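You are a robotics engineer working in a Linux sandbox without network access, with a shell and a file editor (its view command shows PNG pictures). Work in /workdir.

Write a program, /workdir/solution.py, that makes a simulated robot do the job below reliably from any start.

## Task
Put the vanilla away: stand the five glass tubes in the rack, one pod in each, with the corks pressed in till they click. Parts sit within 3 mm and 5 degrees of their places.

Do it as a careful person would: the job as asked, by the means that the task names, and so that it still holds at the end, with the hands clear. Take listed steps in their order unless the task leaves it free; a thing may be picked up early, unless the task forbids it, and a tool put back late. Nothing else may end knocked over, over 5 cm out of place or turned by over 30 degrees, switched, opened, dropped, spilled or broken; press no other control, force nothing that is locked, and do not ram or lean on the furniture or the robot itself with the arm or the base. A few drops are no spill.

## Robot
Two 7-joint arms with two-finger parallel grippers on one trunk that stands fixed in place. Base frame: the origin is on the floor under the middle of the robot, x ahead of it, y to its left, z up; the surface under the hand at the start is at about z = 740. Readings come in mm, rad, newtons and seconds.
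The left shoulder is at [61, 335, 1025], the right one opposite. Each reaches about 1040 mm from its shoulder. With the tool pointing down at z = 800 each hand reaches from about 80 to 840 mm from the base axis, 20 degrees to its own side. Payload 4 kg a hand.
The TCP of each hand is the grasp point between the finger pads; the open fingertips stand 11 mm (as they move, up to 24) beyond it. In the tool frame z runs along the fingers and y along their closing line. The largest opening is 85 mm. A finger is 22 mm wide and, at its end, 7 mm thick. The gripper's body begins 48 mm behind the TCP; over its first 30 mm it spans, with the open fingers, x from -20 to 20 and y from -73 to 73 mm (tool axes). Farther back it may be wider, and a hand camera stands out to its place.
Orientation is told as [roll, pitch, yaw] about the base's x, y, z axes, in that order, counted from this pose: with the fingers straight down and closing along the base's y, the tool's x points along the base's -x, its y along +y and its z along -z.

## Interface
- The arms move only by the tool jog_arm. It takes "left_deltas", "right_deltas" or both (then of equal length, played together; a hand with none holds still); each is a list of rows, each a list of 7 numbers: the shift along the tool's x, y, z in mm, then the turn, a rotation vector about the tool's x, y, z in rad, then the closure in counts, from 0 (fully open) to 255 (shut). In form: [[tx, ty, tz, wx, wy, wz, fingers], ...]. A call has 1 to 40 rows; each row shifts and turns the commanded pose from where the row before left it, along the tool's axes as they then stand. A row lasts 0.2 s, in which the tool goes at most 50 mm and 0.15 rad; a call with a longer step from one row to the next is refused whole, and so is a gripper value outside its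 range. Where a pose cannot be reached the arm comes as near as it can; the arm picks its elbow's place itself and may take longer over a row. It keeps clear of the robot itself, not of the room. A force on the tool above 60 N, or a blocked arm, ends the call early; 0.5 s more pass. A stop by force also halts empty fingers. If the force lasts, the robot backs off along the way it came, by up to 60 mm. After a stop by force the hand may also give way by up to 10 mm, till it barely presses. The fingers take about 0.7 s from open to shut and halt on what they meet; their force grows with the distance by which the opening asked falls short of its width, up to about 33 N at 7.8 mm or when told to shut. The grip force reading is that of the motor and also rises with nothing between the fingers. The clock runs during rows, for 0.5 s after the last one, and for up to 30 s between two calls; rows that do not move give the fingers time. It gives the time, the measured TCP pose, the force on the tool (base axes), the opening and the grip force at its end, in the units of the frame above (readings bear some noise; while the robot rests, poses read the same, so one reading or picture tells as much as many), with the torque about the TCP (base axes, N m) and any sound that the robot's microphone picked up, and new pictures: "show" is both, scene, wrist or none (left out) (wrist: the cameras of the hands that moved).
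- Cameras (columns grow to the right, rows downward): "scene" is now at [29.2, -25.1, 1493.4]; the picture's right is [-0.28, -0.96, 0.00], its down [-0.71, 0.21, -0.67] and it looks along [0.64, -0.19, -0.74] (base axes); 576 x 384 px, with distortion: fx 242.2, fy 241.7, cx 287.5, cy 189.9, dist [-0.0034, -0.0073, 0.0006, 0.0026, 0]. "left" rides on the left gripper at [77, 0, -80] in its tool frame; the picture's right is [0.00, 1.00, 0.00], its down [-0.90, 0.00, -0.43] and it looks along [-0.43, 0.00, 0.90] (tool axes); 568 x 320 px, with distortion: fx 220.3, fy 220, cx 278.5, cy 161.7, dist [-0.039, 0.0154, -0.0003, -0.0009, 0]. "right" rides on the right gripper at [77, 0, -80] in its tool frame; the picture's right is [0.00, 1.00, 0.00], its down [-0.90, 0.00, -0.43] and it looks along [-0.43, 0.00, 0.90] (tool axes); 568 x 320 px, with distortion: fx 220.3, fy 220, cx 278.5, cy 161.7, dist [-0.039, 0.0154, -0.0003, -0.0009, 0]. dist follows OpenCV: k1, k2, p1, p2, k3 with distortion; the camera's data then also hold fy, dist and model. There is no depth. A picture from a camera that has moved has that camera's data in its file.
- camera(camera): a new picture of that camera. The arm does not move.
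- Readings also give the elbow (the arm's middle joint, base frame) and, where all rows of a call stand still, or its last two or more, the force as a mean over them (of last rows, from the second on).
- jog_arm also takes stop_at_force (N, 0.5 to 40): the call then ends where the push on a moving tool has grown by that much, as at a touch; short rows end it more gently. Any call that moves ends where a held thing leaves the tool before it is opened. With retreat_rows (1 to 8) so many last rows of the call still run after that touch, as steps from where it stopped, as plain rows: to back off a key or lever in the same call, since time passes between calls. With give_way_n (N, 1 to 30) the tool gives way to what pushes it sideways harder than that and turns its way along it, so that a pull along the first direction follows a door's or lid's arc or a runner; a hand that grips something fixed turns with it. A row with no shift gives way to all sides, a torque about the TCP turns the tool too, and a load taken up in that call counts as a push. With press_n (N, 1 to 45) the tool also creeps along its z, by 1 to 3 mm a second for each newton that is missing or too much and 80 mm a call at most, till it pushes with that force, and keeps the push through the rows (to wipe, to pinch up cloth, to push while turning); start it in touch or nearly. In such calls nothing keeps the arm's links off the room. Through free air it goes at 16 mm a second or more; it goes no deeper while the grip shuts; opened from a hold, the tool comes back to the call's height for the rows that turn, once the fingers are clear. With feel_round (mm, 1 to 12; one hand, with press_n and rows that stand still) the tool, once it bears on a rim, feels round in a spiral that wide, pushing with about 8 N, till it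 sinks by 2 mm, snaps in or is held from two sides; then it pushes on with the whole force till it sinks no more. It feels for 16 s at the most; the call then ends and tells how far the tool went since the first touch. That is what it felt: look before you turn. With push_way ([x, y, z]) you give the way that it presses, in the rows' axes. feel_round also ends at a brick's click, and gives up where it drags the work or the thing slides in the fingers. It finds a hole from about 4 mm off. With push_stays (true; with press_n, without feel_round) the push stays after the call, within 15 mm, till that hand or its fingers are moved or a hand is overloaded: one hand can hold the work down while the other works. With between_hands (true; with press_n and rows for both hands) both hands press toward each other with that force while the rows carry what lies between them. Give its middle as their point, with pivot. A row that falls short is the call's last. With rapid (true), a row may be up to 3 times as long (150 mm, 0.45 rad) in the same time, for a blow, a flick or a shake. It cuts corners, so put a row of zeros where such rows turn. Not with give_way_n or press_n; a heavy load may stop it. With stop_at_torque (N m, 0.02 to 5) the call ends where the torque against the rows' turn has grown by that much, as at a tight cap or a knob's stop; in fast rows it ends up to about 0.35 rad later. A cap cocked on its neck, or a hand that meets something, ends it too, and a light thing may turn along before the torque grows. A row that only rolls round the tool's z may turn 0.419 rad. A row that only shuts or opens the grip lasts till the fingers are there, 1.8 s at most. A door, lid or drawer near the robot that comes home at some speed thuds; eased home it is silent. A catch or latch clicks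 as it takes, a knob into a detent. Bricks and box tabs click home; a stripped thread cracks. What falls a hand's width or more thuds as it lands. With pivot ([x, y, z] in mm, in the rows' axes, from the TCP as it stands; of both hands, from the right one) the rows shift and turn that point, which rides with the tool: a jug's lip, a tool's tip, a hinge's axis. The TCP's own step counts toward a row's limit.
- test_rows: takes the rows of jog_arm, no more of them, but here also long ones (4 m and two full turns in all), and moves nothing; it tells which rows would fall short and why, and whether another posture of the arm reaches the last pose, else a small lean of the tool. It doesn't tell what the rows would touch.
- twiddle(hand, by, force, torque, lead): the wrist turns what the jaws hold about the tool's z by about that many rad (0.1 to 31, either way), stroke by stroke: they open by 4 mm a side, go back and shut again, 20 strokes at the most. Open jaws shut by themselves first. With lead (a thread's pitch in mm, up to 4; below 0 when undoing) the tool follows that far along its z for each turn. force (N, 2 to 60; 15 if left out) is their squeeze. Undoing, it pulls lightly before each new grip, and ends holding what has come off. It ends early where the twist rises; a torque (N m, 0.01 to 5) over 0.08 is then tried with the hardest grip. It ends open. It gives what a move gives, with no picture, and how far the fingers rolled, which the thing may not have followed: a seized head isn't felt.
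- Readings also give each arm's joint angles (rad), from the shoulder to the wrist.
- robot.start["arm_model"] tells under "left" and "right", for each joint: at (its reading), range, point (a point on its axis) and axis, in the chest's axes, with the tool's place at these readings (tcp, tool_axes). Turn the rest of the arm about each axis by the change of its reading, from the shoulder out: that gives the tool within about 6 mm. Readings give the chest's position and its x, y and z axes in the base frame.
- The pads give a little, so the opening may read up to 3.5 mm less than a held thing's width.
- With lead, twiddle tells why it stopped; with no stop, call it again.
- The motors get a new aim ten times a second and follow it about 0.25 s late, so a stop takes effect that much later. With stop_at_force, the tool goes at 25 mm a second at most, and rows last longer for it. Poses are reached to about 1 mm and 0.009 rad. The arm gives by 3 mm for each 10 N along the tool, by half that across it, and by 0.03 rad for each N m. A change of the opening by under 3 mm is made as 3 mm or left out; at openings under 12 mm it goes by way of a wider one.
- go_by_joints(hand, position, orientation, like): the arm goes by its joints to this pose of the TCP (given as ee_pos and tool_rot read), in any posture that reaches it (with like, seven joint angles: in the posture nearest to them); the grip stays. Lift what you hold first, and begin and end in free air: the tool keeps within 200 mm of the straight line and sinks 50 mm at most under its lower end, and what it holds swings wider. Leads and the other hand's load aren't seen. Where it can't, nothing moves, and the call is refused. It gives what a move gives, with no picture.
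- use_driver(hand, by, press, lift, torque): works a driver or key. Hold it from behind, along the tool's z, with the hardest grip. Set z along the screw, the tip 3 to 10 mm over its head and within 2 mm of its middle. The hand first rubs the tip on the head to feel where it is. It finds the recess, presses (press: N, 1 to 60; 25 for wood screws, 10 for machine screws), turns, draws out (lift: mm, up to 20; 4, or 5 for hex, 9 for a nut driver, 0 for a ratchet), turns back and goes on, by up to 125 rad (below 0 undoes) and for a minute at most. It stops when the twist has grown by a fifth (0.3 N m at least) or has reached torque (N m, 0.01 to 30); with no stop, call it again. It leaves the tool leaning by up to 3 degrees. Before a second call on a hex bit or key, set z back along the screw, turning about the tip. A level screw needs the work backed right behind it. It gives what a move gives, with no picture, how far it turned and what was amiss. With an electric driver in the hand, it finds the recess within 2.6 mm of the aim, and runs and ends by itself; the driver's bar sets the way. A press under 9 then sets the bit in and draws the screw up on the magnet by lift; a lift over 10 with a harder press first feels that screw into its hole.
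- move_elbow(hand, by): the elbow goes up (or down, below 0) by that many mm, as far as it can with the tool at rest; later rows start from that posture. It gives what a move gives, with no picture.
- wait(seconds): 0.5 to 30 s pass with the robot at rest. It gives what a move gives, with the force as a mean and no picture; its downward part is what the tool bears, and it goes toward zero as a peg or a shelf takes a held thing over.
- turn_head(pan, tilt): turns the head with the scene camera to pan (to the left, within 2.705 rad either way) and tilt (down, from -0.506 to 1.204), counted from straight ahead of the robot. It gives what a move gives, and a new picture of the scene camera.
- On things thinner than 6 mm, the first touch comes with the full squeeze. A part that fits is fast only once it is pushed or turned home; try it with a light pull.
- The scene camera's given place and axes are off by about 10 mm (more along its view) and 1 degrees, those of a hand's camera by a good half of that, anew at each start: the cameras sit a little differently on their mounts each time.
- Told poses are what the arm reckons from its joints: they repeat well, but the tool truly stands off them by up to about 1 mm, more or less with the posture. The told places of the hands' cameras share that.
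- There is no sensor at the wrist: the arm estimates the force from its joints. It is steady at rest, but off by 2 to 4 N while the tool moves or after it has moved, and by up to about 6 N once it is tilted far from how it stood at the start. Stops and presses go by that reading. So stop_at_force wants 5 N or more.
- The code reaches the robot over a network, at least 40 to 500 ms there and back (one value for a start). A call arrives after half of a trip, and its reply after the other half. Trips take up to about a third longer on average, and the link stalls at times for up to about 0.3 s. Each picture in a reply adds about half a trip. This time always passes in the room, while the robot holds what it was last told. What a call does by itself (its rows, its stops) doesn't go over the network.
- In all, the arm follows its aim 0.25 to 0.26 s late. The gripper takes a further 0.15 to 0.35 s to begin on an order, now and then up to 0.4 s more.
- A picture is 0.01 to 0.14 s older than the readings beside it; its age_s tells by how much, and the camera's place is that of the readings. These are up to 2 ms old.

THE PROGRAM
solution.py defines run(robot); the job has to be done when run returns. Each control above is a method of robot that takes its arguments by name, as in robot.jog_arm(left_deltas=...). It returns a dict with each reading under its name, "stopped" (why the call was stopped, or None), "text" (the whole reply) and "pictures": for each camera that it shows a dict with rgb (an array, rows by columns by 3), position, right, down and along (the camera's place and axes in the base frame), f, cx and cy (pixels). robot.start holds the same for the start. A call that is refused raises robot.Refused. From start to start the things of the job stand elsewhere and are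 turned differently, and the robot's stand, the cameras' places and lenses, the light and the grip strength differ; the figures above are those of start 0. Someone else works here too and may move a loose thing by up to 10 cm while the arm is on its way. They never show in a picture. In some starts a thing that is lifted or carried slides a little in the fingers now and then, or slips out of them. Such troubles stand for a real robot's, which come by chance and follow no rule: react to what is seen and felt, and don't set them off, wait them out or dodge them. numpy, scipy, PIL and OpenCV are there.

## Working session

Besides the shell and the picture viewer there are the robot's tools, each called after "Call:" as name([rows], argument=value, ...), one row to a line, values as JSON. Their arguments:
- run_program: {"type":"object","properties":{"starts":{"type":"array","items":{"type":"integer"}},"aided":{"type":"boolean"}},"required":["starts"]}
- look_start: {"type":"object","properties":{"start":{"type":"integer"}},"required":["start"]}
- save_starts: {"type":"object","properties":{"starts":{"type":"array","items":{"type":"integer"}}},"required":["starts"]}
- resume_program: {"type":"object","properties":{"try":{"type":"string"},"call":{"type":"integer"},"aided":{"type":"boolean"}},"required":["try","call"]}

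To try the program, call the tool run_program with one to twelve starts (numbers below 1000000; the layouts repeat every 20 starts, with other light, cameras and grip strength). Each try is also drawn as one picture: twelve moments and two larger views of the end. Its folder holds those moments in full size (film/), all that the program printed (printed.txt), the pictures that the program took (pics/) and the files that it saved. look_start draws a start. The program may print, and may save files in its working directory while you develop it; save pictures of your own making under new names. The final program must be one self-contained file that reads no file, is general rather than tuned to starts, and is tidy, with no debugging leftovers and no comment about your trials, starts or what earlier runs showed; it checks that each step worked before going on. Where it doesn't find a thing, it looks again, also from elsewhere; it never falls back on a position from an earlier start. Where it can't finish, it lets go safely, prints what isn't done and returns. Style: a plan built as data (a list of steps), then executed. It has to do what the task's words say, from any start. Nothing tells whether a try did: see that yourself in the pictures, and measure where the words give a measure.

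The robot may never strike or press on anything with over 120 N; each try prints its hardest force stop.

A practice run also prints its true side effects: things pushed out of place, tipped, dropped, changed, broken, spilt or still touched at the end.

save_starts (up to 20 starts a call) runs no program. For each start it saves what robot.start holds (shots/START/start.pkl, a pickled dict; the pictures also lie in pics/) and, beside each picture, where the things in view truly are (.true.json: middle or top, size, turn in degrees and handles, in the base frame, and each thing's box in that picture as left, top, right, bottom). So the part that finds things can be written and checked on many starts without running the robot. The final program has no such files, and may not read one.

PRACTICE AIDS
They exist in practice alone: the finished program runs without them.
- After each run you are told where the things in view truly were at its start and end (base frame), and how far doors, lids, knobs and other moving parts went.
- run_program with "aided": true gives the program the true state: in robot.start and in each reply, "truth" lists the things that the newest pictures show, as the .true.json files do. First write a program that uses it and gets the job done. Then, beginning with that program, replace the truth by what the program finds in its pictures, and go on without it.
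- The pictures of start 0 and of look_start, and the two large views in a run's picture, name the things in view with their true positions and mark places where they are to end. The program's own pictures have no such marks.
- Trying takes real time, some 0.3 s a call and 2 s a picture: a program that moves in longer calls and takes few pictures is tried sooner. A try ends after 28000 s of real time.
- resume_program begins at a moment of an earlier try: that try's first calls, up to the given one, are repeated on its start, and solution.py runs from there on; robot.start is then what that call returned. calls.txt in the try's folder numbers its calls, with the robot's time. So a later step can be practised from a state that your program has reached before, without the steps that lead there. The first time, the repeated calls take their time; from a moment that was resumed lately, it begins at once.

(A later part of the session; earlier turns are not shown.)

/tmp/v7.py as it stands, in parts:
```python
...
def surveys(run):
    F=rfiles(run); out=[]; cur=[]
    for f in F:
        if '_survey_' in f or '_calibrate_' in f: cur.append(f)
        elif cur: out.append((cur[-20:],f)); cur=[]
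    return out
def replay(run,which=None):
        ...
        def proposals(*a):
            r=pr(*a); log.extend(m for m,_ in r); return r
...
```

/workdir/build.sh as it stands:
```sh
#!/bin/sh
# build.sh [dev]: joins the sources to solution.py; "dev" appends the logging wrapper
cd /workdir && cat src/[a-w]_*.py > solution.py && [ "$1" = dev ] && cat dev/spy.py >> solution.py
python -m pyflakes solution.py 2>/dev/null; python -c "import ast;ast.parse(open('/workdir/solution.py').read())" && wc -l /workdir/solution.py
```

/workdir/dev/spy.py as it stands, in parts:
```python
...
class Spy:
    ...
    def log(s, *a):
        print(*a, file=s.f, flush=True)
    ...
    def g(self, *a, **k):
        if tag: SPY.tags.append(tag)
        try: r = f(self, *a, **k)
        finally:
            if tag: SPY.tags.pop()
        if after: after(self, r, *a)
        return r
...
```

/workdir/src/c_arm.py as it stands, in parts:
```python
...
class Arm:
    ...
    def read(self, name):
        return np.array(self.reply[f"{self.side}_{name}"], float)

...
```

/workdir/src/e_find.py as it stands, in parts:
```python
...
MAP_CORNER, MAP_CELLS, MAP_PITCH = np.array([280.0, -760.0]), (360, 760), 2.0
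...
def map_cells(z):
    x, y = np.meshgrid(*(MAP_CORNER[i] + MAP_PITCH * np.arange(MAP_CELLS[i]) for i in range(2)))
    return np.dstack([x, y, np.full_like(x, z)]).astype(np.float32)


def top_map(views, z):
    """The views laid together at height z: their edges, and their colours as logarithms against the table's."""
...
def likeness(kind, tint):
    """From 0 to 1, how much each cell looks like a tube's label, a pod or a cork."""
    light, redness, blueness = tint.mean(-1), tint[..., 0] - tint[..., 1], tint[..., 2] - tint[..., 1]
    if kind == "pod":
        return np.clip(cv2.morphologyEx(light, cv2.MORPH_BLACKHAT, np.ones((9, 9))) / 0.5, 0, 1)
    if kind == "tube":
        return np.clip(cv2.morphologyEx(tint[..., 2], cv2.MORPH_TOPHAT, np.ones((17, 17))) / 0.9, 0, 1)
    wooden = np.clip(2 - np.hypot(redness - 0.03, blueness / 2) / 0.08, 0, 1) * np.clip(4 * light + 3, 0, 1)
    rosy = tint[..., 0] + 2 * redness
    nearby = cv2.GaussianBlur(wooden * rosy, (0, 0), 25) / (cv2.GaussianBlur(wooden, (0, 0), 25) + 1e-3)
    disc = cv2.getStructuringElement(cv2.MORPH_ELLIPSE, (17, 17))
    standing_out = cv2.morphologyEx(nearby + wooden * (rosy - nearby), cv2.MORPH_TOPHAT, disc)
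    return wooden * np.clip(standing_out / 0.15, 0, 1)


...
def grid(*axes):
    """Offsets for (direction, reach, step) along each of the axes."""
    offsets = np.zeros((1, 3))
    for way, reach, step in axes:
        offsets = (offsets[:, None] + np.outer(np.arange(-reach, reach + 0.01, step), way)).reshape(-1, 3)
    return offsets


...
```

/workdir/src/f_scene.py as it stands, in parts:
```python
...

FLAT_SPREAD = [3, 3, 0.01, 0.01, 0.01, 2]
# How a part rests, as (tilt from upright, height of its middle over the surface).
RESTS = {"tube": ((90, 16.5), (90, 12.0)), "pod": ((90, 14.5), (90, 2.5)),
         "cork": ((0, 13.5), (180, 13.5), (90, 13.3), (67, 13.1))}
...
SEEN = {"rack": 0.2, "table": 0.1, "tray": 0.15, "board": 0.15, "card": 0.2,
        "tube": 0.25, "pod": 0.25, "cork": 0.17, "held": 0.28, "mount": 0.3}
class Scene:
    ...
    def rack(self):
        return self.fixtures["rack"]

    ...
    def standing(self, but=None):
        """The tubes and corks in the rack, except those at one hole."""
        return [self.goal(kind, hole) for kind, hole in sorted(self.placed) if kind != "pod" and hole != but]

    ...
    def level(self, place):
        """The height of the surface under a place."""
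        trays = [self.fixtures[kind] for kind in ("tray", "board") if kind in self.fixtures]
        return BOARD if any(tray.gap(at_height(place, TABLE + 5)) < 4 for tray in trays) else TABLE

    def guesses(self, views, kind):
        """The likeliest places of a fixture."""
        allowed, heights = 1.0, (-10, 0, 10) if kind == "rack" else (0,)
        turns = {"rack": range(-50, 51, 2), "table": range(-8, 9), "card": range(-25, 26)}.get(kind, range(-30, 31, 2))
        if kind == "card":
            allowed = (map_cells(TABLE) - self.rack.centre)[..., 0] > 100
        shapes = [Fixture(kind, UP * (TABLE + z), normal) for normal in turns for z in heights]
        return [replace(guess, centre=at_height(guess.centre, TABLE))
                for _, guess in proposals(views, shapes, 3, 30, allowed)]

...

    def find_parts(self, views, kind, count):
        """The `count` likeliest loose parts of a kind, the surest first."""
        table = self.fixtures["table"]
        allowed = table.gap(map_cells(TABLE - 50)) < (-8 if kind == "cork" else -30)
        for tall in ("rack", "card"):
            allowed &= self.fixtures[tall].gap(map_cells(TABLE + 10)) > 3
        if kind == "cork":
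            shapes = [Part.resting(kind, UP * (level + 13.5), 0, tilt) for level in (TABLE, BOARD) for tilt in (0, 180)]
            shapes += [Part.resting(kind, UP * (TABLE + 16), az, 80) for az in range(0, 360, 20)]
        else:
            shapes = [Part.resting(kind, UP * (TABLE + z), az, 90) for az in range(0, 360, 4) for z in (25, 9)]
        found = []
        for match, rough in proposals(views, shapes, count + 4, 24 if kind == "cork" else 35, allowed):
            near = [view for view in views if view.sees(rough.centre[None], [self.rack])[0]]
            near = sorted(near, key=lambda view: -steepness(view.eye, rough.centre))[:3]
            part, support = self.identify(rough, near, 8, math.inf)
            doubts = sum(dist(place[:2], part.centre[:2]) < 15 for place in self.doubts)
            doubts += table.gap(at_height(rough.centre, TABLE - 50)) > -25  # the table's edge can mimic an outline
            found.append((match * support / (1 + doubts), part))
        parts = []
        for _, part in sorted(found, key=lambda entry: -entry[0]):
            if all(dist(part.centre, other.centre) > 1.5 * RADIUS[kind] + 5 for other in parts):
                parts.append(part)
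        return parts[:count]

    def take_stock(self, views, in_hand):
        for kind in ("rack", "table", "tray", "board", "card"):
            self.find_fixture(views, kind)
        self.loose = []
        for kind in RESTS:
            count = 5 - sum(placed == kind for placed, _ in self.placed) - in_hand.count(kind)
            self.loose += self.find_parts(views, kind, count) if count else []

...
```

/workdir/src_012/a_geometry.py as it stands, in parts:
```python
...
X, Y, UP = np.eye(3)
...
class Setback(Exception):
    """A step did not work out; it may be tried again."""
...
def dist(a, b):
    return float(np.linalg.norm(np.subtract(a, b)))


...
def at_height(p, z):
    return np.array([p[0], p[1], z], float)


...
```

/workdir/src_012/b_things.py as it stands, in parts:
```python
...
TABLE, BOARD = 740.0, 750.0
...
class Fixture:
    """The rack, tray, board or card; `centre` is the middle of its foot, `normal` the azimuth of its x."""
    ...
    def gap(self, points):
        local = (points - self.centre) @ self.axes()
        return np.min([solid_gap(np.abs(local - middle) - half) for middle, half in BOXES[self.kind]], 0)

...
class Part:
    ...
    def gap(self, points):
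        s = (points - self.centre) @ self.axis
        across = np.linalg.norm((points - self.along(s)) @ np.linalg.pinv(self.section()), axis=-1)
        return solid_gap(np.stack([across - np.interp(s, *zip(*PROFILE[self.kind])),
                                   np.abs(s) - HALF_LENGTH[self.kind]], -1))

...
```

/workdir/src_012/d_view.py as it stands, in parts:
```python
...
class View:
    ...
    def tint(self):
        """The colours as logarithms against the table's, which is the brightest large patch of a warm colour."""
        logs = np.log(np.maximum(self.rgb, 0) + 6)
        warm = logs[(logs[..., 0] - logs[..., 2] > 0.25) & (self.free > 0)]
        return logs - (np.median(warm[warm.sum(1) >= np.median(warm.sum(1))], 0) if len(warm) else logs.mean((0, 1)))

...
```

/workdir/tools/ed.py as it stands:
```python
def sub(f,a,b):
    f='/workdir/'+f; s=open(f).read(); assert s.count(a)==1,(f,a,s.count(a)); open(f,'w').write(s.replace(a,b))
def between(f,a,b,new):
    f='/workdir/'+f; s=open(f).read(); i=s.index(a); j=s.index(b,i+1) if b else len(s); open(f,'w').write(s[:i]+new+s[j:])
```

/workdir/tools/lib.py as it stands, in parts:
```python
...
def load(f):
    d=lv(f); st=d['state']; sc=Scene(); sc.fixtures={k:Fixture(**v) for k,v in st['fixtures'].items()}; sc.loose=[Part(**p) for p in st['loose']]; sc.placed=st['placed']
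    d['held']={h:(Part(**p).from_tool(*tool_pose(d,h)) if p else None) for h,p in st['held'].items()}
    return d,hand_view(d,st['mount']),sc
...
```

```bash
cd /workdir && cat dev/spy.py; cat /tmp/v26.py; cat /tmp/v7.py; cat tools/ed.py; ls runs
```

```text
# ================= development only: logs against the truth, saves pictures
import pickle, time, traceback
KIND = {'glass tube': 'tube', 'whole vanilla pod': 'pod', 'cork stopper': 'cork', 'tube rack': 'rack'}
np.set_printoptions(suppress=True, precision=1, linewidth=200)
class Spy:
    def __init__(s, robot):
        s.r, s.start, s.Refused = robot, robot.start, robot.Refused; s.n = 0; s.last = dict(robot.start); s.tags = []; s.truth = None; s.job = None
        s.f = open('log.txt', 'w'); s.step = ''
    def log(s, *a):
        print(*a, file=s.f, flush=True)
    def __getattr__(s, name):
        def call(**kw):
            try: rep = getattr(s.r, name)(**kw)
            except s.Refused as e: s.log('REFUSED', name, e, kw if name == 'go_by_joints' else ''); s.n += 1; raise
            s.n += 1
            s.last.update({k: v for k, v in rep.items() if k != 'pictures'})
            side = kw.get('hand') or kw.get('camera') or ('left' if 'left_deltas' in kw else 'right')
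            tag = s.tags[-1] if s.tags else ''
            if name == 'camera':
                pic = dict(rep['pictures'][side]); pic['png'] = cv2.imencode('.png', pic.pop('rgb'))[1]; s.truth = rep.get('truth')
                J = s.job; flat = lambda t: None if t is None else dict(vars(t))
                state = dict(mount=J.arms[side].mount, fixtures={k: flat(v) for k, v in J.scene.fixtures.items()}, loose=[flat(p) for p in J.scene.loose], placed=set(J.scene.placed), held={h: flat(a.held) for h, a in J.arms.items()}, step=s.step)
                pickle.dump(dict(pic=pic, cam=side, tag=tag, truth=s.truth, state=state, readings={k: v for k, v in s.last.items() if k not in ('text', 'truth', 'arm_model')}), open(f'v{s.n:04d}_{tag}_{side}.pkl', 'wb'))
                s.log(f'  {s.n} PIC {tag} {side}')
            else:
                s.log(' ', s.n, rep['time_s'], name[:3], side[0], tag, len(kw.get(side + '_deltas', [])), rep[side + '_ee_pos'], 'w', rep[side + '_width'], 'F', rep[side + '_wrist_force'], np.round(rep[side + '_joint angles'], 2).tolist(), (rep['stopped'] or '')[:60], ('HEARD ' + str(rep['heard'])) if rep.get('heard') else '')
                if rep.get('heard') and rep['heard'] != 'snap': print('   heard', rep['heard'], 'at call', s.n, s.step, tag)
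            return rep
        return call
    def err(s, thing):
        T = [t for t in s.truth or [] if KIND.get(t['name']) == thing.kind]
        if not T: return ''
        t = min(T, key=lambda t: dist(t['centre'], thing.centre)); c = np.array(t['centre']); c[2] = np.mean(t['foot_top_z'])
        if thing.kind == 'rack': return f"err {(thing.centre - c)[:2]} {thing.normal - t['yaw'] - 90:.1f}"
        a = math.radians(t['tilt']); ax = heading(t['yaw'] + 90) * math.sin(a) + UP * math.cos(a); e = angle(ax, thing.axis)
        if thing.kind == 'pod' and e > 90: ax, e = -ax, 180 - e
        return f"err {thing.centre - c} {e:.1f}deg foot {thing.centre - c - (thing.axis - ax) * HALF_LENGTH[thing.kind]} (tilt {t['tilt']})"
SPY = None
def tagged(cls, name, tag=None, after=None):
    f = getattr(cls, name)
    def g(self, *a, **k):
        if tag: SPY.tags.append(tag)
        try: r = f(self, *a, **k)
        finally:
            if tag: SPY.tags.pop()
        if after: after(self, r, *a)
        return r
    setattr(cls, name, g)
for _n in ('survey', 'calibrate', 'witness', 'is_in_place', 'take', 'close_on', 'line_up', 'insert', 'set_down', 'press', 'park', 'ease'): tagged(Job, _n, _n.replace('_', ''))
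tagged(Scene, 'take_stock', after=lambda sc, r, *a: [SPY.log('STOCK', P.kind, P.centre, round(getattr(P, 'normal', None) or 0, 1)) for P in [*sc.fixtures.values(), *sc.loose]])
tagged(Scene, 'follow_rack', after=lambda sc, r, *a: SPY.log('RACK', SPY.err(sc.rack)))
tagged(Scene, 'in_hand', after=lambda sc, r, held, pose, *a: SPY.log('HELD', held.kind, 'kept' if r is held else 'ADOPTED', 'prior', SPY.err(held.from_tool(*pose))))
tagged(Arm, 'feel_down', after=lambda arm, r, drop, *a: SPY.log('FEEL', SPY.tags[-1], arm.held.kind if arm.held else '', f'drop {drop:.1f} left {r:.1f}'))
tagged(Arm, 'push_down', after=lambda arm, r, rows: SPY.log('PUSH', arm.held.kind, rows, f'sank {r:.1f}'))
_bf, _cal, _dk, _attempt, _run = best_fit, calibrate, darkness, attempt, run
def best_fit(*a, **k):
    r = _bf(*a, **k); import sys; fr = sys._getframe(1); who = fr.f_code.co_name
    if who == 'identify': who = fr.f_back.f_code.co_name
    SPY.log('FIT', who, r[0].kind, f'{r[1]:.2f}', r[0].centre, '' if isinstance(r[0], Fixture) else f'tilt {angle(r[0].axis, UP):.0f}', SPY.err(r[0]) if who != 'find_parts' else '')
    return r
def calibrate(*a):
    r = _cal(*a); SPY.log('CAL', r[0].round(2).tolist(), f'{r[2]:.2f}', SPY.err(r[1]), len(a[0])); return r
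def darkness(*a):
    r = _dk(*a); SPY.log('DARK', f'{r:.2f}', SPY.err(Part.resting('pod', a[1]))); return r
def attempt(robot, job, step):
    SPY.job = job; SPY.step = step.name; SPY.log('STEP', step.name, 'cpu %.0f' % time.process_time())
    act = step.action
    def action(*a):
        try: return act(*a)
        except Exception as e:
            SPY.log('TROUBLE', type(e).__name__, e); print('   [call %d]' % SPY.n, end=' '); raise
    return _attempt(robot, job, replace(step, action=action))
def run(robot):
    global SPY
    SPY = Spy(robot)
    try: _run(SPY)
    except Exception: traceback.print_exc(); SPY.log(traceback.format_exc())
    print('calls', SPY.n, 'time', SPY.last['time_s'], 'cpu %.0f' % time.process_time())
exec(open('/tmp/v7.py').read().split("if __name__")[0])
for run in sys.argv[1:]:
    for i,V,sc,T in replay(run,(0,1)):
        e,t=top_map(V,750); cells=map_cells(745)
        s=f'{run} {i}'
        for kind in ('board','tray'):
            F=sc.fixtures[kind]; inside=F.gap(cells)<-4; m=np.median(t[inside],0)
            s+=f' | {kind} {F.centre[:2].round()} light {m.mean():.2f} red {m[0]-m[1]:.2f} blue {m[2]-m[1]:.2f}'
            pr=proposals; log=[]
            def proposals(*a):
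                r=pr(*a); log.extend(r); return r
            sc.guesses(V,kind); proposals=pr
            s+=' '+' '.join('%.2f@%d'%(m,g.centre[1]) for m,g in log)
        print(s,flush=True)
# replays the surveys of a run offline and lists the cork candidates
exec(open('/workdir/tools/lib.py').read())
def surveys(run):
    F=rfiles(run); out=[]; cur=[]
    for f in F:
        if '_survey_' in f or '_calibrate_' in f: cur.append(f)
        elif cur: out.append((cur[-20:],f)); cur=[]
    return out
def replay(run,which=None):
  for i,(F,nxt) in enumerate(surveys(run)):
    if which is not None and i not in which: continue
    dn,_,sc=load(nxt); m={}
    for f in rfiles(run,'*_witness_*')[:40]:
        d=pickle.load(open(f,'rb')); m.setdefault(d['cam'],d['state']['mount'])
    D=[lv(f) for f in F]; V=[hand_view(d,m[d['cam']]) for d in D]
    T={tuple(P[1]):P for d in D for P in true_parts(d,'cork') if P[1][2]<800}
    yield i,V,sc,list(T.values())
if __name__=='__main__':
  for run in sys.argv[1:]:
    for i,V,sc,T in replay(run,(0,1,2)):
        log=[]; pr=proposals
        def proposals(*a):
            r=pr(*a); log.extend(m for m,_ in r); return r
        idn=sc.identify; sup=[]
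        def ident(*a,**k):
            r=idn(*a,**k); sup.append(r); return r
        sc.identify=ident; sc.find_parts(V,'cork',len(T)); proposals=pr
        print(run,i,len(T),' '.join(('*' if min(dist(P.centre[:2],t[1][:2]) for t in T)<10 else '')+'%.0f/%.0f@%.0f'%(m*100,s*100,angle(P.axis,UP)) for m,(P,s) in zip(log,sup)))
        if i==0:
            sc.fixtures.pop('card'); r=best_fit(sc.guesses(V,'card'),V,[],grid((X,3,1.5),(Y,3,1.5)),FLAT_SPREAD); print('   card',r[0].centre,r[0].normal,r[1])
def sub(f,a,b):
    f='/workdir/'+f; s=open(f).read(); assert s.count(a)==1,(f,a,s.count(a)); open(f,'w').write(s.replace(a,b))
def between(f,a,b,new):
    f='/workdir/'+f; s=open(f).read(); i=s.index(a); j=s.index(b,i+1) if b else len(s); open(f,'w').write(s[:i]+new+s[j:])
002_start0
003_start0
004_start0
005_start0
006_start0
006_start1
007_start0
008_start10
008_start11
008_start12
008_start13
008_start2
008_start3
008_start4
008_start5
008_start6
008_start7
008_start8
008_start9
009_start17
009_start3
009_start4
010_start17
011_start20
011_start21
011_start27
011_start30
011_start31
011_start33
011_start34
011_start35
011_start36
011_start37
011_start38
011_start39
012_start42
012_start43
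012_start44
012_start45
012_start46
012_start47
012_start48
012_start49
012_start52
012_start56
012_start57
012_start59
013_start57
014_start57
015_start61
015_start64
015_start65
015_start66
015_start67
015_start71
015_start72
015_start73
015_start74
015_start77
015_start78
015_start79
016_start67
017_start67
018_start67
019_start67
020_start67
021_start67
```

```bash
cd /workdir && cat tools/lib.py | head -60; cat > /tmp/e1.py <<'EOF'
exec(open('/workdir/tools/ed.py').read())
between('src/f_scene.py','    def guesses(self','    def find_parts', '''    def open_table(self, rim, kinds, margin):
        """Which cells of the map lie on the table within its rim, and off these fixtures by the margin."""
        allowed = self.fixtures["table"].gap(map_cells(TABLE - 50)) < -rim
        for kind in kinds:
            allowed &= self.fixtures[kind].gap(map_cells(TABLE + 5)) > margin
        return allowed

    def guesses(self, views, kind):
        """The likeliest places of a fixture."""
        allowed, heights = 1.0, (-10, 0, 10) if kind == "rack" else (0,)
        turns = {"rack": range(-50, 51, 2), "table": range(-8, 9), "card": range(-25, 26)}.get(kind, range(-30, 31, 2))
        if kind == "card":
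            allowed = (map_cells(TABLE) - self.rack.centre)[..., 0] > 100
        elif kind in TRAYS:
            allowed = self.open_table(45, ("rack", *TRAYS[:TRAYS.index(kind)]), 85)
        shapes = [Fixture(kind, UP * (TABLE + z), normal) for normal in turns for z in heights]
        return [replace(guess, centre=at_height(guess.centre, TABLE))
                for _, guess in proposals(views, shapes, 3, 30, allowed)]

    def find_fixture(self, views, kind):
        rivals = self.guesses(views, kind) + ([self.fixtures[kind]] if kind in self.fixtures else [])
        found, support = best_fit(rivals, views, self.standing(), grid((X, 3, 1.5), (Y, 3, 1.5)), FLAT_SPREAD)
        if support < SEEN[kind]:
            raise Setback(f"the {kind} was not found")
        self.fixtures[kind] = found

''')
sub('src/f_scene.py','''        table = self.fixtures["table"]
        allowed = table.gap(map_cells(TABLE - 50)) < (-8 if kind == "cork" else -30)
        for tall in ("rack", "card"):
            allowed &= self.fixtures[tall].gap(map_cells(TABLE + 10)) > 3
''','''        table, allowed = self.fixtures["table"], self.open_table(8 if kind == "cork" else 30, ("rack", "card"), 3)
''')
sub('src/f_scene.py','for kind in ("rack", "table", "tray", "board", "card"):','for kind in ("rack", "table", *TRAYS, "card"):')
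sub('src/f_scene.py','for kind in ("tray", "board") if kind in self.fixtures]','for kind in TRAYS if kind in self.fixtures]')
sub('src/f_scene.py','FLAT_SPREAD = [3, 3, 0.01, 0.01, 0.01, 2]\n','FLAT_SPREAD = [3, 3, 0.01, 0.01, 0.01, 2]\nTRAYS = ("board", "tray")\n')
EOF
python /tmp/e1.py && ./build.sh
cat > /tmp/v27.py <<'EOF'
exec(open('/tmp/v7.py').read().split("if __name__")[0])
for run in sys.argv[1:]:
    for i,V,sc,T in replay(run,(0,1,2)):
        s=f'{run} {i}'
        Tt=[t for f in surveys(run)[0][0][:12] for t in (pickle.load(open(f,'rb'))['truth'] or [])]
        tub=np.array([t['centre'] for t in Tt if t['name']=='glass tube']); pod=np.array([t['centre'] for t in Tt if 'vanilla pod' in t['name']])
        ref=dict(tray=(tub.min(0)+tub.max(0))/2, board=(pod.min(0)+pod.max(0))/2)
        for kind in ('board','tray'): sc.fixtures.pop(kind)
        for kind in ('board','tray'):
            bf=best_fit; log=[]
            def best_fit(rivals,*a,**k):
                log.extend(bf([r],*a,**k) for r in rivals); return bf(rivals,*a,**k)
            sc.find_fixture(V,kind); best_fit=bf
            F=sc.fixtures[kind]
            s+=f' | {kind} {(F.centre-ref[kind])[:2].round()} {F.normal:.0f} '+' '.join('%.2f@%d'%(m,dist(g.centre,F.centre)) for g,m in log)
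        print(s,flush=True)
EOF
(ls -d runs/015_* | sed 's/runs\///' | xargs python /tmp/v27.py > /tmp/o1.txt 2>&1 &  ls -d runs/012_* | sed 's/runs\///' | xargs python /tmp/v27.py > /tmp/o2.txt 2>&1; wait); cat /tmp/o1.txt /tmp/o2.txt
```

```text
import sys,glob,json,time,os; sys.path.insert(0,'/workdir/tools')
from vv import *
for _f in sorted(glob.glob('/workdir/src/[a-w]_*.py')): exec(compile(open(_f).read(),_f,'exec'))
np.set_printoptions(suppress=True,precision=2,linewidth=200)
RUNS=[2,3,4,5,7,8,9,10,11,12,13]
def files(n,pat): return sorted(glob.glob(f'/workdir/runs/008_start{n}/v*_{pat}.pkl'))
def true_rack(d):
    t=[t for t in d['truth'] if t['name']=='tube rack'][0]; return Fixture('rack',at_height(t['centre'],TABLE),t['yaw']+90)
def draw(view,edges_list,scale=3,crop=None,gain=None):
    im=view.rgb.copy(); 
    if crop is not None: x0,y0,x1,y1=crop; im=im[y0:y1,x0:x1]
    else: x0=y0=0
    if gain is None: gain=min(2.5,230/np.percentile(im,98))
    im=cv2.resize(np.clip(im*gain,0,255).astype(np.uint8),None,fx=scale,fy=scale,interpolation=cv2.INTER_CUBIC)
    for e,col in edges_list:
        for p in view.project(e[:,0] if e.ndim==3 else e):
            q=(p-[x0,y0]+.5)*scale-.5
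            if np.abs(q).max()<5000: cv2.circle(im,(int(round(q[0]*8)),int(round(q[1]*8))),9,col,-1,cv2.LINE_AA,3)
    return im
def around(view,P,r):
    u,v=view.project(np.array(P,float)); u=int(np.clip(u,r,view.size[0]-r)); v=int(np.clip(v,r,view.size[1]-r)); return (u-r,v-r,u+r,v+r)
def tool_pose(d,side):
    r=d['readings']; return np.array(r[side+'_ee_pos']),Rotation.from_euler('xyz',r[side+'_tool_rot']).as_matrix()@TOOL_AT_REST
def mounts(): return pickle.load(open('/workdir/out/mounts.pkl','rb'))
def plane_img(v,o,u,w,ur,wr,res):
    a=np.arange(ur[0],ur[1],res); b=np.arange(wr[0],wr[1],res)
    return lookup(v.rgb,v.project(np.array(o,float)+a[None,:,None]*u+b[:,None,None]*w))
def gridded(im,ur,vr,res,step=10,gain=None):
    if gain is None: gain=230/np.percentile(im,99)
    im=np.ascontiguousarray(np.clip(im*gain,0,255).astype(np.uint8))
    for u in range(int(np.ceil(ur[0]/step))*step,int(np.ceil(ur[1])),step):
        x=int(round((u-ur[0])/res)); im[:,x:x+1][::4]=(0,255,255); cv2.putText(im,str(u),(x+1,10),0,0.36,(255,255,0))
    for v in range(int(np.ceil(vr[0]/step))*step,int(np.ceil(vr[1])),step):
        y=int(round((v-vr[0])/res)); im[y:y+1,::4]=(0,255,255); cv2.putText(im,str(v),(1,y-1),0,0.36,(255,255,0))
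    return im
def hand_view(d,mount=np.zeros(6)):
    return View(d['pic'],d['cam'],tool_pose(d,d['cam']),d['readings'][d['cam']+'_width'],mount)
KIND = {'glass tube': 'tube', 'whole vanilla pod': 'pod', 'cork stopper': 'cork'}
def true_parts(d,kind=None):
    out=[]
    for t in d['truth']:
        k=KIND.get(t['name'])
        if k and kind in (None,k):
            c=np.array(t['centre']); a=math.radians(t['tilt']); c[2]=np.mean(t['foot_top_z']); out.append((k,c,heading(t['yaw']+90)*math.sin(a)+UP*math.cos(a),t))
    return out
def tp(P):
    k,c,a,t=P; return Part.resting(k,c,t['yaw']+90,t['tilt'])
def fit_part(P,views,spread,reaches=(3,3,2,2,1.2,1.2,.8,.8)):
    seen=[v.sees(P.edges(v.eye)[:,0],[P]) for v in views]
    x=align(views,lambda x:[P.shifted(x).edges(v.eye)[s] for v,s in zip(views,seen)],spread,reaches); Q=P.shifted(x)
    return Q,x,[float(v.support(Q.edges(v.eye)[s]).mean()) for v,s in zip(views,seen)]
def rfiles(run,pat='*'): return sorted(glob.glob(f'/workdir/runs/{run}/v{pat}.pkl'))
def load(f):
    d=lv(f); st=d['state']; sc=Scene(); sc.fixtures={k:Fixture(**v) for k,v in st['fixtures'].items()}; sc.loose=[Part(**p) for p in st['loose']]; sc.placed=st['placed']
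    d['held']={h:(Part(**p).from_tool(*tool_pose(d,h)) if p else None) for h,p in st['held'].items()}
    return d,hand_view(d,st['mount']),sc
def seen_edges(t,v,solids=()):
    e=t.edges(v.eye); return e[v.sees(e[:,0],[t,*solids])]
1507 /workdir/solution.py
015_start61 0 | board [-40.   6.] -6 0.38@0 0.19@36 0.22@42 | tray [-0. -0.] -2 0.41@0 0.12@175 0.20@144
015_start61 1 | board [-40.   6.] -6 0.49@0 0.28@31 0.28@27 | tray [ 2. -1.] -2 0.43@0 0.18@178 0.37@462
015_start61 2 | board [-40.   6.] -6 0.50@0 0.30@30 0.30@28 | tray [ 2. -1.] -2 0.45@0 0.18@176 0.20@101
015_start64 0 | board [-39.   7.] -9 0.38@0 0.21@28 0.21@32 | tray [0. 0.] -0 0.38@0 0.11@180 0.21@148
015_start65 0 | board [-40.   0.] -0 0.35@0 0.15@81 0.15@130 | tray [-1. -0.] 11 0.41@0 0.13@197 0.21@40
015_start66 0 | board [-40.   2.] -2 0.36@0 0.18@33 0.19@37 | tray [-1.  0.] 8 0.39@0 0.10@184 0.19@531
015_start67 0 | board [-40.   1.] 0 0.38@0 0.19@37 0.24@40 | tray [ 0. -1.] -4 0.39@0 0.13@188 0.17@156
015_start67 1 | board [-40.   1.] 0 0.36@0 0.21@130 0.19@36 | tray [ 2. -1.] -4 0.36@0 0.15@192 0.34@501
015_start67 2 | board [-40.   1.] -0 0.37@0 0.22@30 0.22@38 | tray [ 2. -1.] -4 0.16@190 0.36@0 0.30@502
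015_start71 0 | board [-41.  -1.] 2 0.38@0 0.19@35 0.22@44 | tray [-1. -0.] -4 0.44@0 0.14@181 0.20@144
015_start71 1 | board [-40.  -1.] 2 0.53@0 0.30@27 0.31@26 | tray [-0. -1.] -4 0.46@0 0.19@183 0.39@472
015_start72 0 | board [-39.  -9.] 13 0.38@0 0.06@180 0.17@31 | tray [-0. -1.] -12 0.45@0 0.13@199 0.26@380
015_start73 0 | board [-39.   1.] 0 0.38@0 0.20@35 0.20@33 | tray [0. 0.] 7 0.40@0 0.10@207 0.19@358
015_start74 0 | board [-40.   2.] -2 0.36@0 0.20@29 0.22@40 | tray [ 0. -1.] -6 0.39@0 0.08@179 0.19@33
015_start74 1 | board [-40.   2.] -2 0.37@0 0.16@132 0.22@28 | tray [ 1. -0.] -6 0.42@0 0.16@181 0.20@37
015_start74 2 | board [-39.   3.] -2 0.37@0 0.22@32 0.21@39 | tray [1. 0.] -6 0.42@0 0.14@178 0.21@33
015_start77 0 | board [-40.  -0.] 0 0.36@0 0.19@129 0.18@32 | tray [ 1. -1.] -5 0.45@0 0.13@206 0.10@242
015_start77 1 | board [-40.   0.] 0 0.48@0 0.26@129 0.28@27 | tray [ 1. -1.] -5 0.48@0 0.19@207 0.31@366
015_start78 0 | board [-40.  -0.] 0 0.37@0 0.19@37 0.16@131 | tray [ 1. -1.] -16 0.48@0 0.12@196 0.23@27
015_start79 0 | board [-38.   1.] 0 0.31@0 0.17@130 0.18@39 | tray [ 1. -1.] -4 0.16@191 0.35@0 0.23@511
012_start42 0 | board [-40.   1.] -0 0.39@0 0.20@36 0.15@89 | tray [-0. -0.] -1 0.43@0 0.10@203 0.23@667
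012_start43 0 | board [-39.  -2.] 3 0.34@0 0.19@32 0.21@40 | tray [-1.  1.] 6 0.40@0 0.12@187 0.22@34
012_start43 1 | board [-40.  -2.] 3 0.45@0 0.22@79 0.26@27 | tray [-0.  1.] 6 0.49@0 0.18@188 0.24@30
012_start44 0 | board [-38.   8.] -9 0.34@0 0.19@29 0.20@28 | tray [-1. -0.] 0 0.40@0 0.11@178 0.24@145
012_start45 0 | board [-40.   1.] 0 0.35@0 0.15@80 0.16@129 | tray [-1.  1.] 11 0.50@0 0.14@197 0.26@30
012_start45 1 | board [-40.   1.] -0 0.50@0 0.30@80 0.24@88 | tray [-0.  1.] 11 0.60@0 0.22@198 0.31@43
012_start46 0 | board [-40.   2.] -2 0.36@0 0.19@36 0.17@32 | tray [-0.  0.] 8 0.42@0 0.11@185 0.21@36
012_start47 0 | board [-40.  -0.] 0 0.38@0 0.23@41 0.18@36 | tray [ 1. -0.] -4 0.46@0 0.10@189 0.07@223
012_start48 0 | board [-40.   2.] -3 0.37@0 0.19@130 0.20@40 | tray [ 1. -1.] 1 0.43@0 0.12@176 0.19@151
012_start48 1 | board [-40.   2.] -3 0.52@0 0.30@80 0.30@26 | tray [ 1. -1.] 1 0.49@0 0.17@177 0.22@92
012_start49 0 | board [-40.   0.] 0 0.35@0 0.19@30 0.16@131 | tray [ 0. -0.] -5 0.46@0 0.11@201 0.22@32
012_start52 0 | board [-39.  -9.] 13 0.38@0 0.18@30 0.17@130 | tray [ 1. -1.] -12 0.45@0 0.12@200 0.25@28
012_start56 0 | board [-40.   2.] -2 0.37@0 0.15@127 0.19@28 | tray [1. 1.] 6 0.47@0 0.13@195 0.25@25
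012_start56 1 | board [-41.   2.] -2 0.50@0 0.20@88 0.22@36 | tray [1. 1.] 6 0.57@0 0.22@195 0.29@43
012_start57 0 | board [-40.   1.] 0 0.36@0 0.17@33 0.18@129 | tray [-0. -0.] -5 0.15@205 0.42@0 0.09@237
012_start57 1 | board [-40.   1.] -0 0.40@0 0.22@130 0.23@32 | tray [-1. -0.] -5 0.42@0 0.18@205 0.32@367
012_start57 2 | board [-40.   1.] 0 0.39@0 0.21@34 0.21@34 | tray [ 1. -0.] -5 0.42@0 0.20@205 0.37@362
012_start59 0 | board [-40.   1.] 0 0.33@0 0.19@30 0.20@39 | tray [-0. -1.] -4 0.39@0 0.15@190 0.23@513
012_start59 1 | board [-40.   1.] 0 0.48@0 0.26@88 0.21@49 | tray [ 2. -1.] -4 0.42@0 0.21@192 0.18@95
012_start59 2 | board [-40.   1.] 0 0.49@0 0.30@30 0.27@87 | tray [ 2. -1.] -4 0.45@0 0.19@191 0.17@93
```

```bash
cd /workdir && cat > /tmp/v28.py <<'EOF'
exec(open('/tmp/v7.py').read().split("if __name__")[0])
for run in sys.argv[1:]:
    for i,V,sc,T in replay(run,(0,1)):
        s=f'{run} {i}'
        t=cv2.blur(top_map(V,BOARD)[1],(81,101))
        for kind in ('board','tray'): sc.fixtures.pop(kind)
        for kind in ('board','tray'):
            G=sc.guesses(V,kind)
            sc.find_fixture(V,kind); F=sc.fixtures[kind]
            s+=f' | {kind}'
            for g in G:
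                c,r=np.round((g.centre[:2]-MAP_CORNER)/MAP_PITCH).astype(int); m=t[r,c]
                if kind=='tray' or dist(g.centre,F.centre)<10: s+=' @%d L%.2f B%.2f'%(dist(g.centre,F.centre),m.mean(),m[2]-m[0])
        print(s,flush=True)
EOF
(ls -d runs/015_* | sed 's/runs\///' | xargs python /tmp/v28.py > /tmp/o1.txt 2>&1 &  ls -d runs/012_* | sed 's/runs\///' | xargs python /tmp/v28.py > /tmp/o2.txt 2>&1; wait); cat /tmp/o1.txt /tmp/o2.txt
```

```text
015_start61 0 | board @0 L-0.23 B0.64 | tray @1 L-0.52 B0.35 @176 L-0.17 B0.09 @145 L-0.20 B0.18
015_start61 1 | board @0 L-0.05 B0.69 | tray @0 L-0.63 B0.23 @178 L-0.16 B0.06 @465 L0.01 B0.36
015_start64 0 | board @0 L-0.25 B0.62 | tray @1 L-0.57 B0.32 @180 L-0.09 B0.06 @149 L-0.18 B0.13
015_start65 0 | board @0 L-0.32 B0.63 | tray @1 L-0.47 B0.35 @198 L-0.04 B0.06 @39 L-0.47 B0.34
015_start66 0 | board @1 L-0.24 B0.64 | tray @2 L-0.47 B0.35 @185 L-0.10 B0.09 @531 L-0.29 B0.18
015_start67 0 | board @1 L-0.23 B0.61 | tray @1 L-0.49 B0.33 @189 L-0.07 B0.05 @157 L-0.16 B0.13
015_start67 1 | board @0 L-0.24 B0.61 | tray @0 L-0.52 B0.30 @193 L-0.05 B0.13 @502 L-0.07 B0.29
015_start71 0 | board @0 L-0.26 B0.62 | tray @2 L-0.49 B0.33 @182 L-0.14 B0.08 @145 L-0.19 B0.18
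015_start71 1 | board @0 L-0.08 B0.67 | tray @1 L-0.63 B0.20 @183 L-0.14 B0.06 @475 L-0.07 B0.23
015_start72 0 | board @0 L-0.23 B0.64 | tray @1 L-0.49 B0.33 @200 L-0.04 B0.02 @377 L-0.06 B0.20
015_start73 0 | board @1 L-0.30 B0.62 | tray @0 L-0.48 B0.35 @207 L-0.06 B0.06 @358 L-0.07 B-0.01
015_start74 0 | board @1 L-0.26 B0.62 | tray @1 L-0.51 B0.32 @182 L-0.10 B0.04 @36 L-0.50 B0.33
015_start74 1 | board @1 L-0.26 B0.62 | tray @1 L-0.52 B0.33 @182 L-0.09 B0.04 @36 L-0.49 B0.35
015_start77 0 | board @1 L-0.24 B0.59 | tray @1 L-0.52 B0.32 @206 L-0.07 B0.00 @242 L-0.11 B-0.01
015_start77 1 | board @1 L-0.05 B0.65 | tray @1 L-0.67 B0.19 @206 L-0.04 B0.01 @363 L-0.08 B0.18
015_start78 0 | board @0 L-0.31 B0.60 | tray @0 L-0.49 B0.35 @196 L-0.00 B0.05 @30 L-0.50 B0.35
015_start79 0 | board @0 L-0.25 B0.66 | tray @192 L-0.04 B0.03 @1 L-0.53 B0.31 @511 L-0.10 B0.23
012_start42 0 | board @1 L-0.27 B0.62 | tray @0 L-0.51 B0.34 @205 L-0.10 B0.05 @666 L-0.06 B0.02
012_start43 0 | board @0 L-0.24 B0.60 | tray @1 L-0.52 B0.33 @186 L-0.12 B0.07 @33 L-0.50 B0.34
012_start43 1 | board @1 L-0.08 B0.65 | tray @1 L-0.67 B0.18 @188 L-0.11 B0.05 @30 L-0.67 B0.18
012_start44 0 | board @1 L-0.27 B0.63 | tray @1 L-0.50 B0.31 @179 L-0.04 B0.06 @146 L-0.15 B0.14
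012_start45 0 | board @0 L-0.29 B0.63 | tray @1 L-0.57 B0.32 @197 L-0.04 B0.07 @30 L-0.57 B0.32
012_start45 1 | board @0 L-0.11 B0.67 | tray @1 L-0.69 B0.18 @200 L-0.03 B0.05 @42 L-0.65 B0.17
012_start46 0 | board @0 L-0.27 B0.63 | tray @1 L-0.48 B0.36 @187 L-0.09 B0.07 @36 L-0.47 B0.37
012_start47 0 | board @0 L-0.30 B0.63 | tray @1 L-0.52 B0.34 @189 L-0.01 B0.06 @224 L-0.07 B0.03
012_start48 0 | board @0 L-0.23 B0.63 | tray @0 L-0.51 B0.32 @177 L-0.07 B0.07 @151 L-0.14 B0.14
012_start48 1 | board @0 L-0.07 B0.67 | tray @0 L-0.65 B0.17 @177 L-0.05 B0.04 @91 L-0.37 B0.09
012_start49 0 | board @0 L-0.30 B0.65 | tray @0 L-0.51 B0.34 @201 L0.04 B0.03 @33 L-0.50 B0.35
012_start52 0 | board @1 L-0.23 B0.64 | tray @1 L-0.51 B0.30 @200 L-0.02 B-0.01 @33 L-0.50 B0.31
012_start56 0 | board @0 L-0.36 B0.63 | tray @1 L-0.55 B0.34 @196 L-0.05 B0.08 @30 L-0.54 B0.35
012_start56 1 | board @0 L-0.12 B0.69 | tray @0 L-0.69 B0.20 @196 L-0.06 B0.06 @43 L-0.66 B0.18
012_start57 0 | board @0 L-0.30 B0.62 | tray @205 L-0.01 B0.03 @1 L-0.49 B0.34 @238 L-0.03 B0.02
012_start57 1 | board @0 L-0.30 B0.62 | tray @1 L-0.56 B0.29 @206 L-0.01 B0.02 @362 L-0.01 B0.20
012_start59 0 | board @0 L-0.24 B0.62 | tray @0 L-0.46 B0.33 @191 L-0.10 B0.07 @513 L-0.03 B0.25
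012_start59 1 | board @0 L-0.09 B0.67 | tray @2 L-0.61 B0.17 @193 L-0.09 B0.06 @94 L-0.38 B0.10
```

```bash
cd /workdir && cat > /tmp/e2.py <<'EOF'
exec(open('/workdir/tools/ed.py').read())
sub('src/e_find.py','''    """From 0 to 1, how much each cell looks like a tube's label, a pod or a cork."""
    light, redness, blueness = tint.mean(-1), tint[..., 0] - tint[..., 1], tint[..., 2] - tint[..., 1]
''','''    """From 0 to 1, how much each cell looks like a tube's label, a pod, a cork, or the middle of the tray or board."""
    light, redness, blueness = tint.mean(-1), tint[..., 0] - tint[..., 1], tint[..., 2] - tint[..., 1]
    if kind in ("tray", "board"):
        cue = -light / 0.4 if kind == "tray" else (blueness - redness) / 0.5
        return np.clip(cv2.blur(cue, (81, 101)), 0.3, 1) ** 2
''')
sub('src/f_scene.py','''            allowed = self.open_table(45, ("rack", *TRAYS[:TRAYS.index(kind)]), 85)
''','''            allowed = self.open_table(45, ("rack", *TRAYS[:TRAYS.index(kind)]), 85)
            allowed = allowed * likeness(kind, top_map(views, BOARD)[1])
''')
EOF
python /tmp/e2.py && ./build.sh
(ls -d runs/015_* | sed 's/runs\///' | xargs python /tmp/v27.py > /tmp/o1.txt 2>&1 &  ls -d runs/012_* | sed 's/runs\///' | xargs python /tmp/v27.py > /tmp/o2.txt 2>&1; wait); cat /tmp/o1.txt /tmp/o2.txt | cut -d'|' -f1,3
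```

```text
1511 /workdir/solution.py
015_start61 0 | tray [-0. -0.] -2 0.41@0 0.20@27 0.15@65
015_start61 1 | tray [ 2. -1.] -2 0.43@0 0.20@102 0.23@46
015_start61 2 | tray [ 2. -1.] -2 0.45@0 0.20@101 0.26@47
015_start64 0 | tray [0. 0.] -0 0.38@0 0.16@39 0.23@29
015_start65 0 | tray [-1. -0.] 11 0.41@0 0.21@40 0.28@28
015_start66 0 | tray [-1.  0.] 8 0.39@0 0.19@31 0.23@40
015_start67 0 | tray [ 0. -1.] -4 0.39@0 0.20@29 0.24@27
015_start67 1 | tray [ 2. -1.] -4 0.36@0 0.22@29 0.19@45
015_start67 2 | tray [ 2. -1.] -4 0.36@0 0.21@26 0.20@25
015_start71 0 | tray [-1. -0.] -4 0.44@0 0.21@32 0.23@45
015_start71 1 | tray [-0. -1.] -4 0.46@0 0.23@47 0.21@43
015_start72 0 | tray [-0. -1.] -12 0.45@0 0.21@34 0.24@39
015_start73 0 | tray [0. 0.] 7 0.40@0 0.20@28 0.22@45
015_start74 0 | tray [ 0. -1.] -6 0.39@0 0.19@33 0.25@36
015_start74 1 | tray [ 1. -0.] -6 0.42@0 0.20@37 0.25@37
015_start74 2 | tray [1. 0.] -6 0.42@0 0.21@33 0.26@38
015_start77 0 | tray [ 1. -1.] -5 0.45@0 0.21@34 0.24@40
015_start77 1 | tray [ 1. -1.] -5 0.48@0 0.27@46 0.20@39
015_start78 0 | tray [ 1. -1.] -16 0.48@0 0.23@27 0.31@29
015_start79 0 | tray [ 1. -1.] -4 0.35@0 0.20@39 0.15@72
012_start42 0 | tray [-0. -0.] -1 0.43@0 0.22@30 0.15@64
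012_start43 0 | tray [-1.  1.] 6 0.40@0 0.22@34 0.26@40
012_start43 1 | tray [-0.  1.] 6 0.49@0 0.24@30 0.22@44
012_start44 0 | tray [-1. -0.] 0 0.40@0 0.19@25 0.15@62
012_start45 0 | tray [-1.  1.] 11 0.50@0 0.26@30 0.32@27
012_start45 1 | tray [-0.  1.] 11 0.60@0 0.31@43 0.31@26
012_start46 0 | tray [-0.  0.] 8 0.42@0 0.21@36 0.17@70
012_start47 0 | tray [ 1. -0.] -4 0.46@0 0.25@33 0.31@26
012_start48 0 | tray [ 1. -1.] 1 0.43@0 0.21@30 0.24@41
012_start48 1 | tray [ 1. -1.] 1 0.49@0 0.22@92 0.21@43
012_start49 0 | tray [ 0. -0.] -5 0.46@0 0.22@32 0.27@30
012_start52 0 | tray [ 1. -1.] -12 0.45@0 0.25@28 0.27@38
012_start56 0 | tray [1. 1.] 6 0.47@0 0.25@25 0.29@27
012_start56 1 | tray [1. 1.] 6 0.57@0 0.29@43 0.29@26
012_start57 0 | tray [-0. -0.] -5 0.42@0 0.18@35 0.22@40
012_start57 1 | tray [-1. -0.] -5 0.42@0 0.19@35 0.22@39
012_start57 2 | tray [ 1. -0.] -5 0.42@0 0.17@34 0.20@36
012_start59 0 | tray [-0. -1.] -4 0.39@0 0.19@38 0.23@37
012_start59 1 | tray [ 2. -1.] -4 0.42@0 0.18@95 0.23@47
012_start59 2 | tray [ 2. -1.] -4 0.45@0 0.17@93 0.25@50
```

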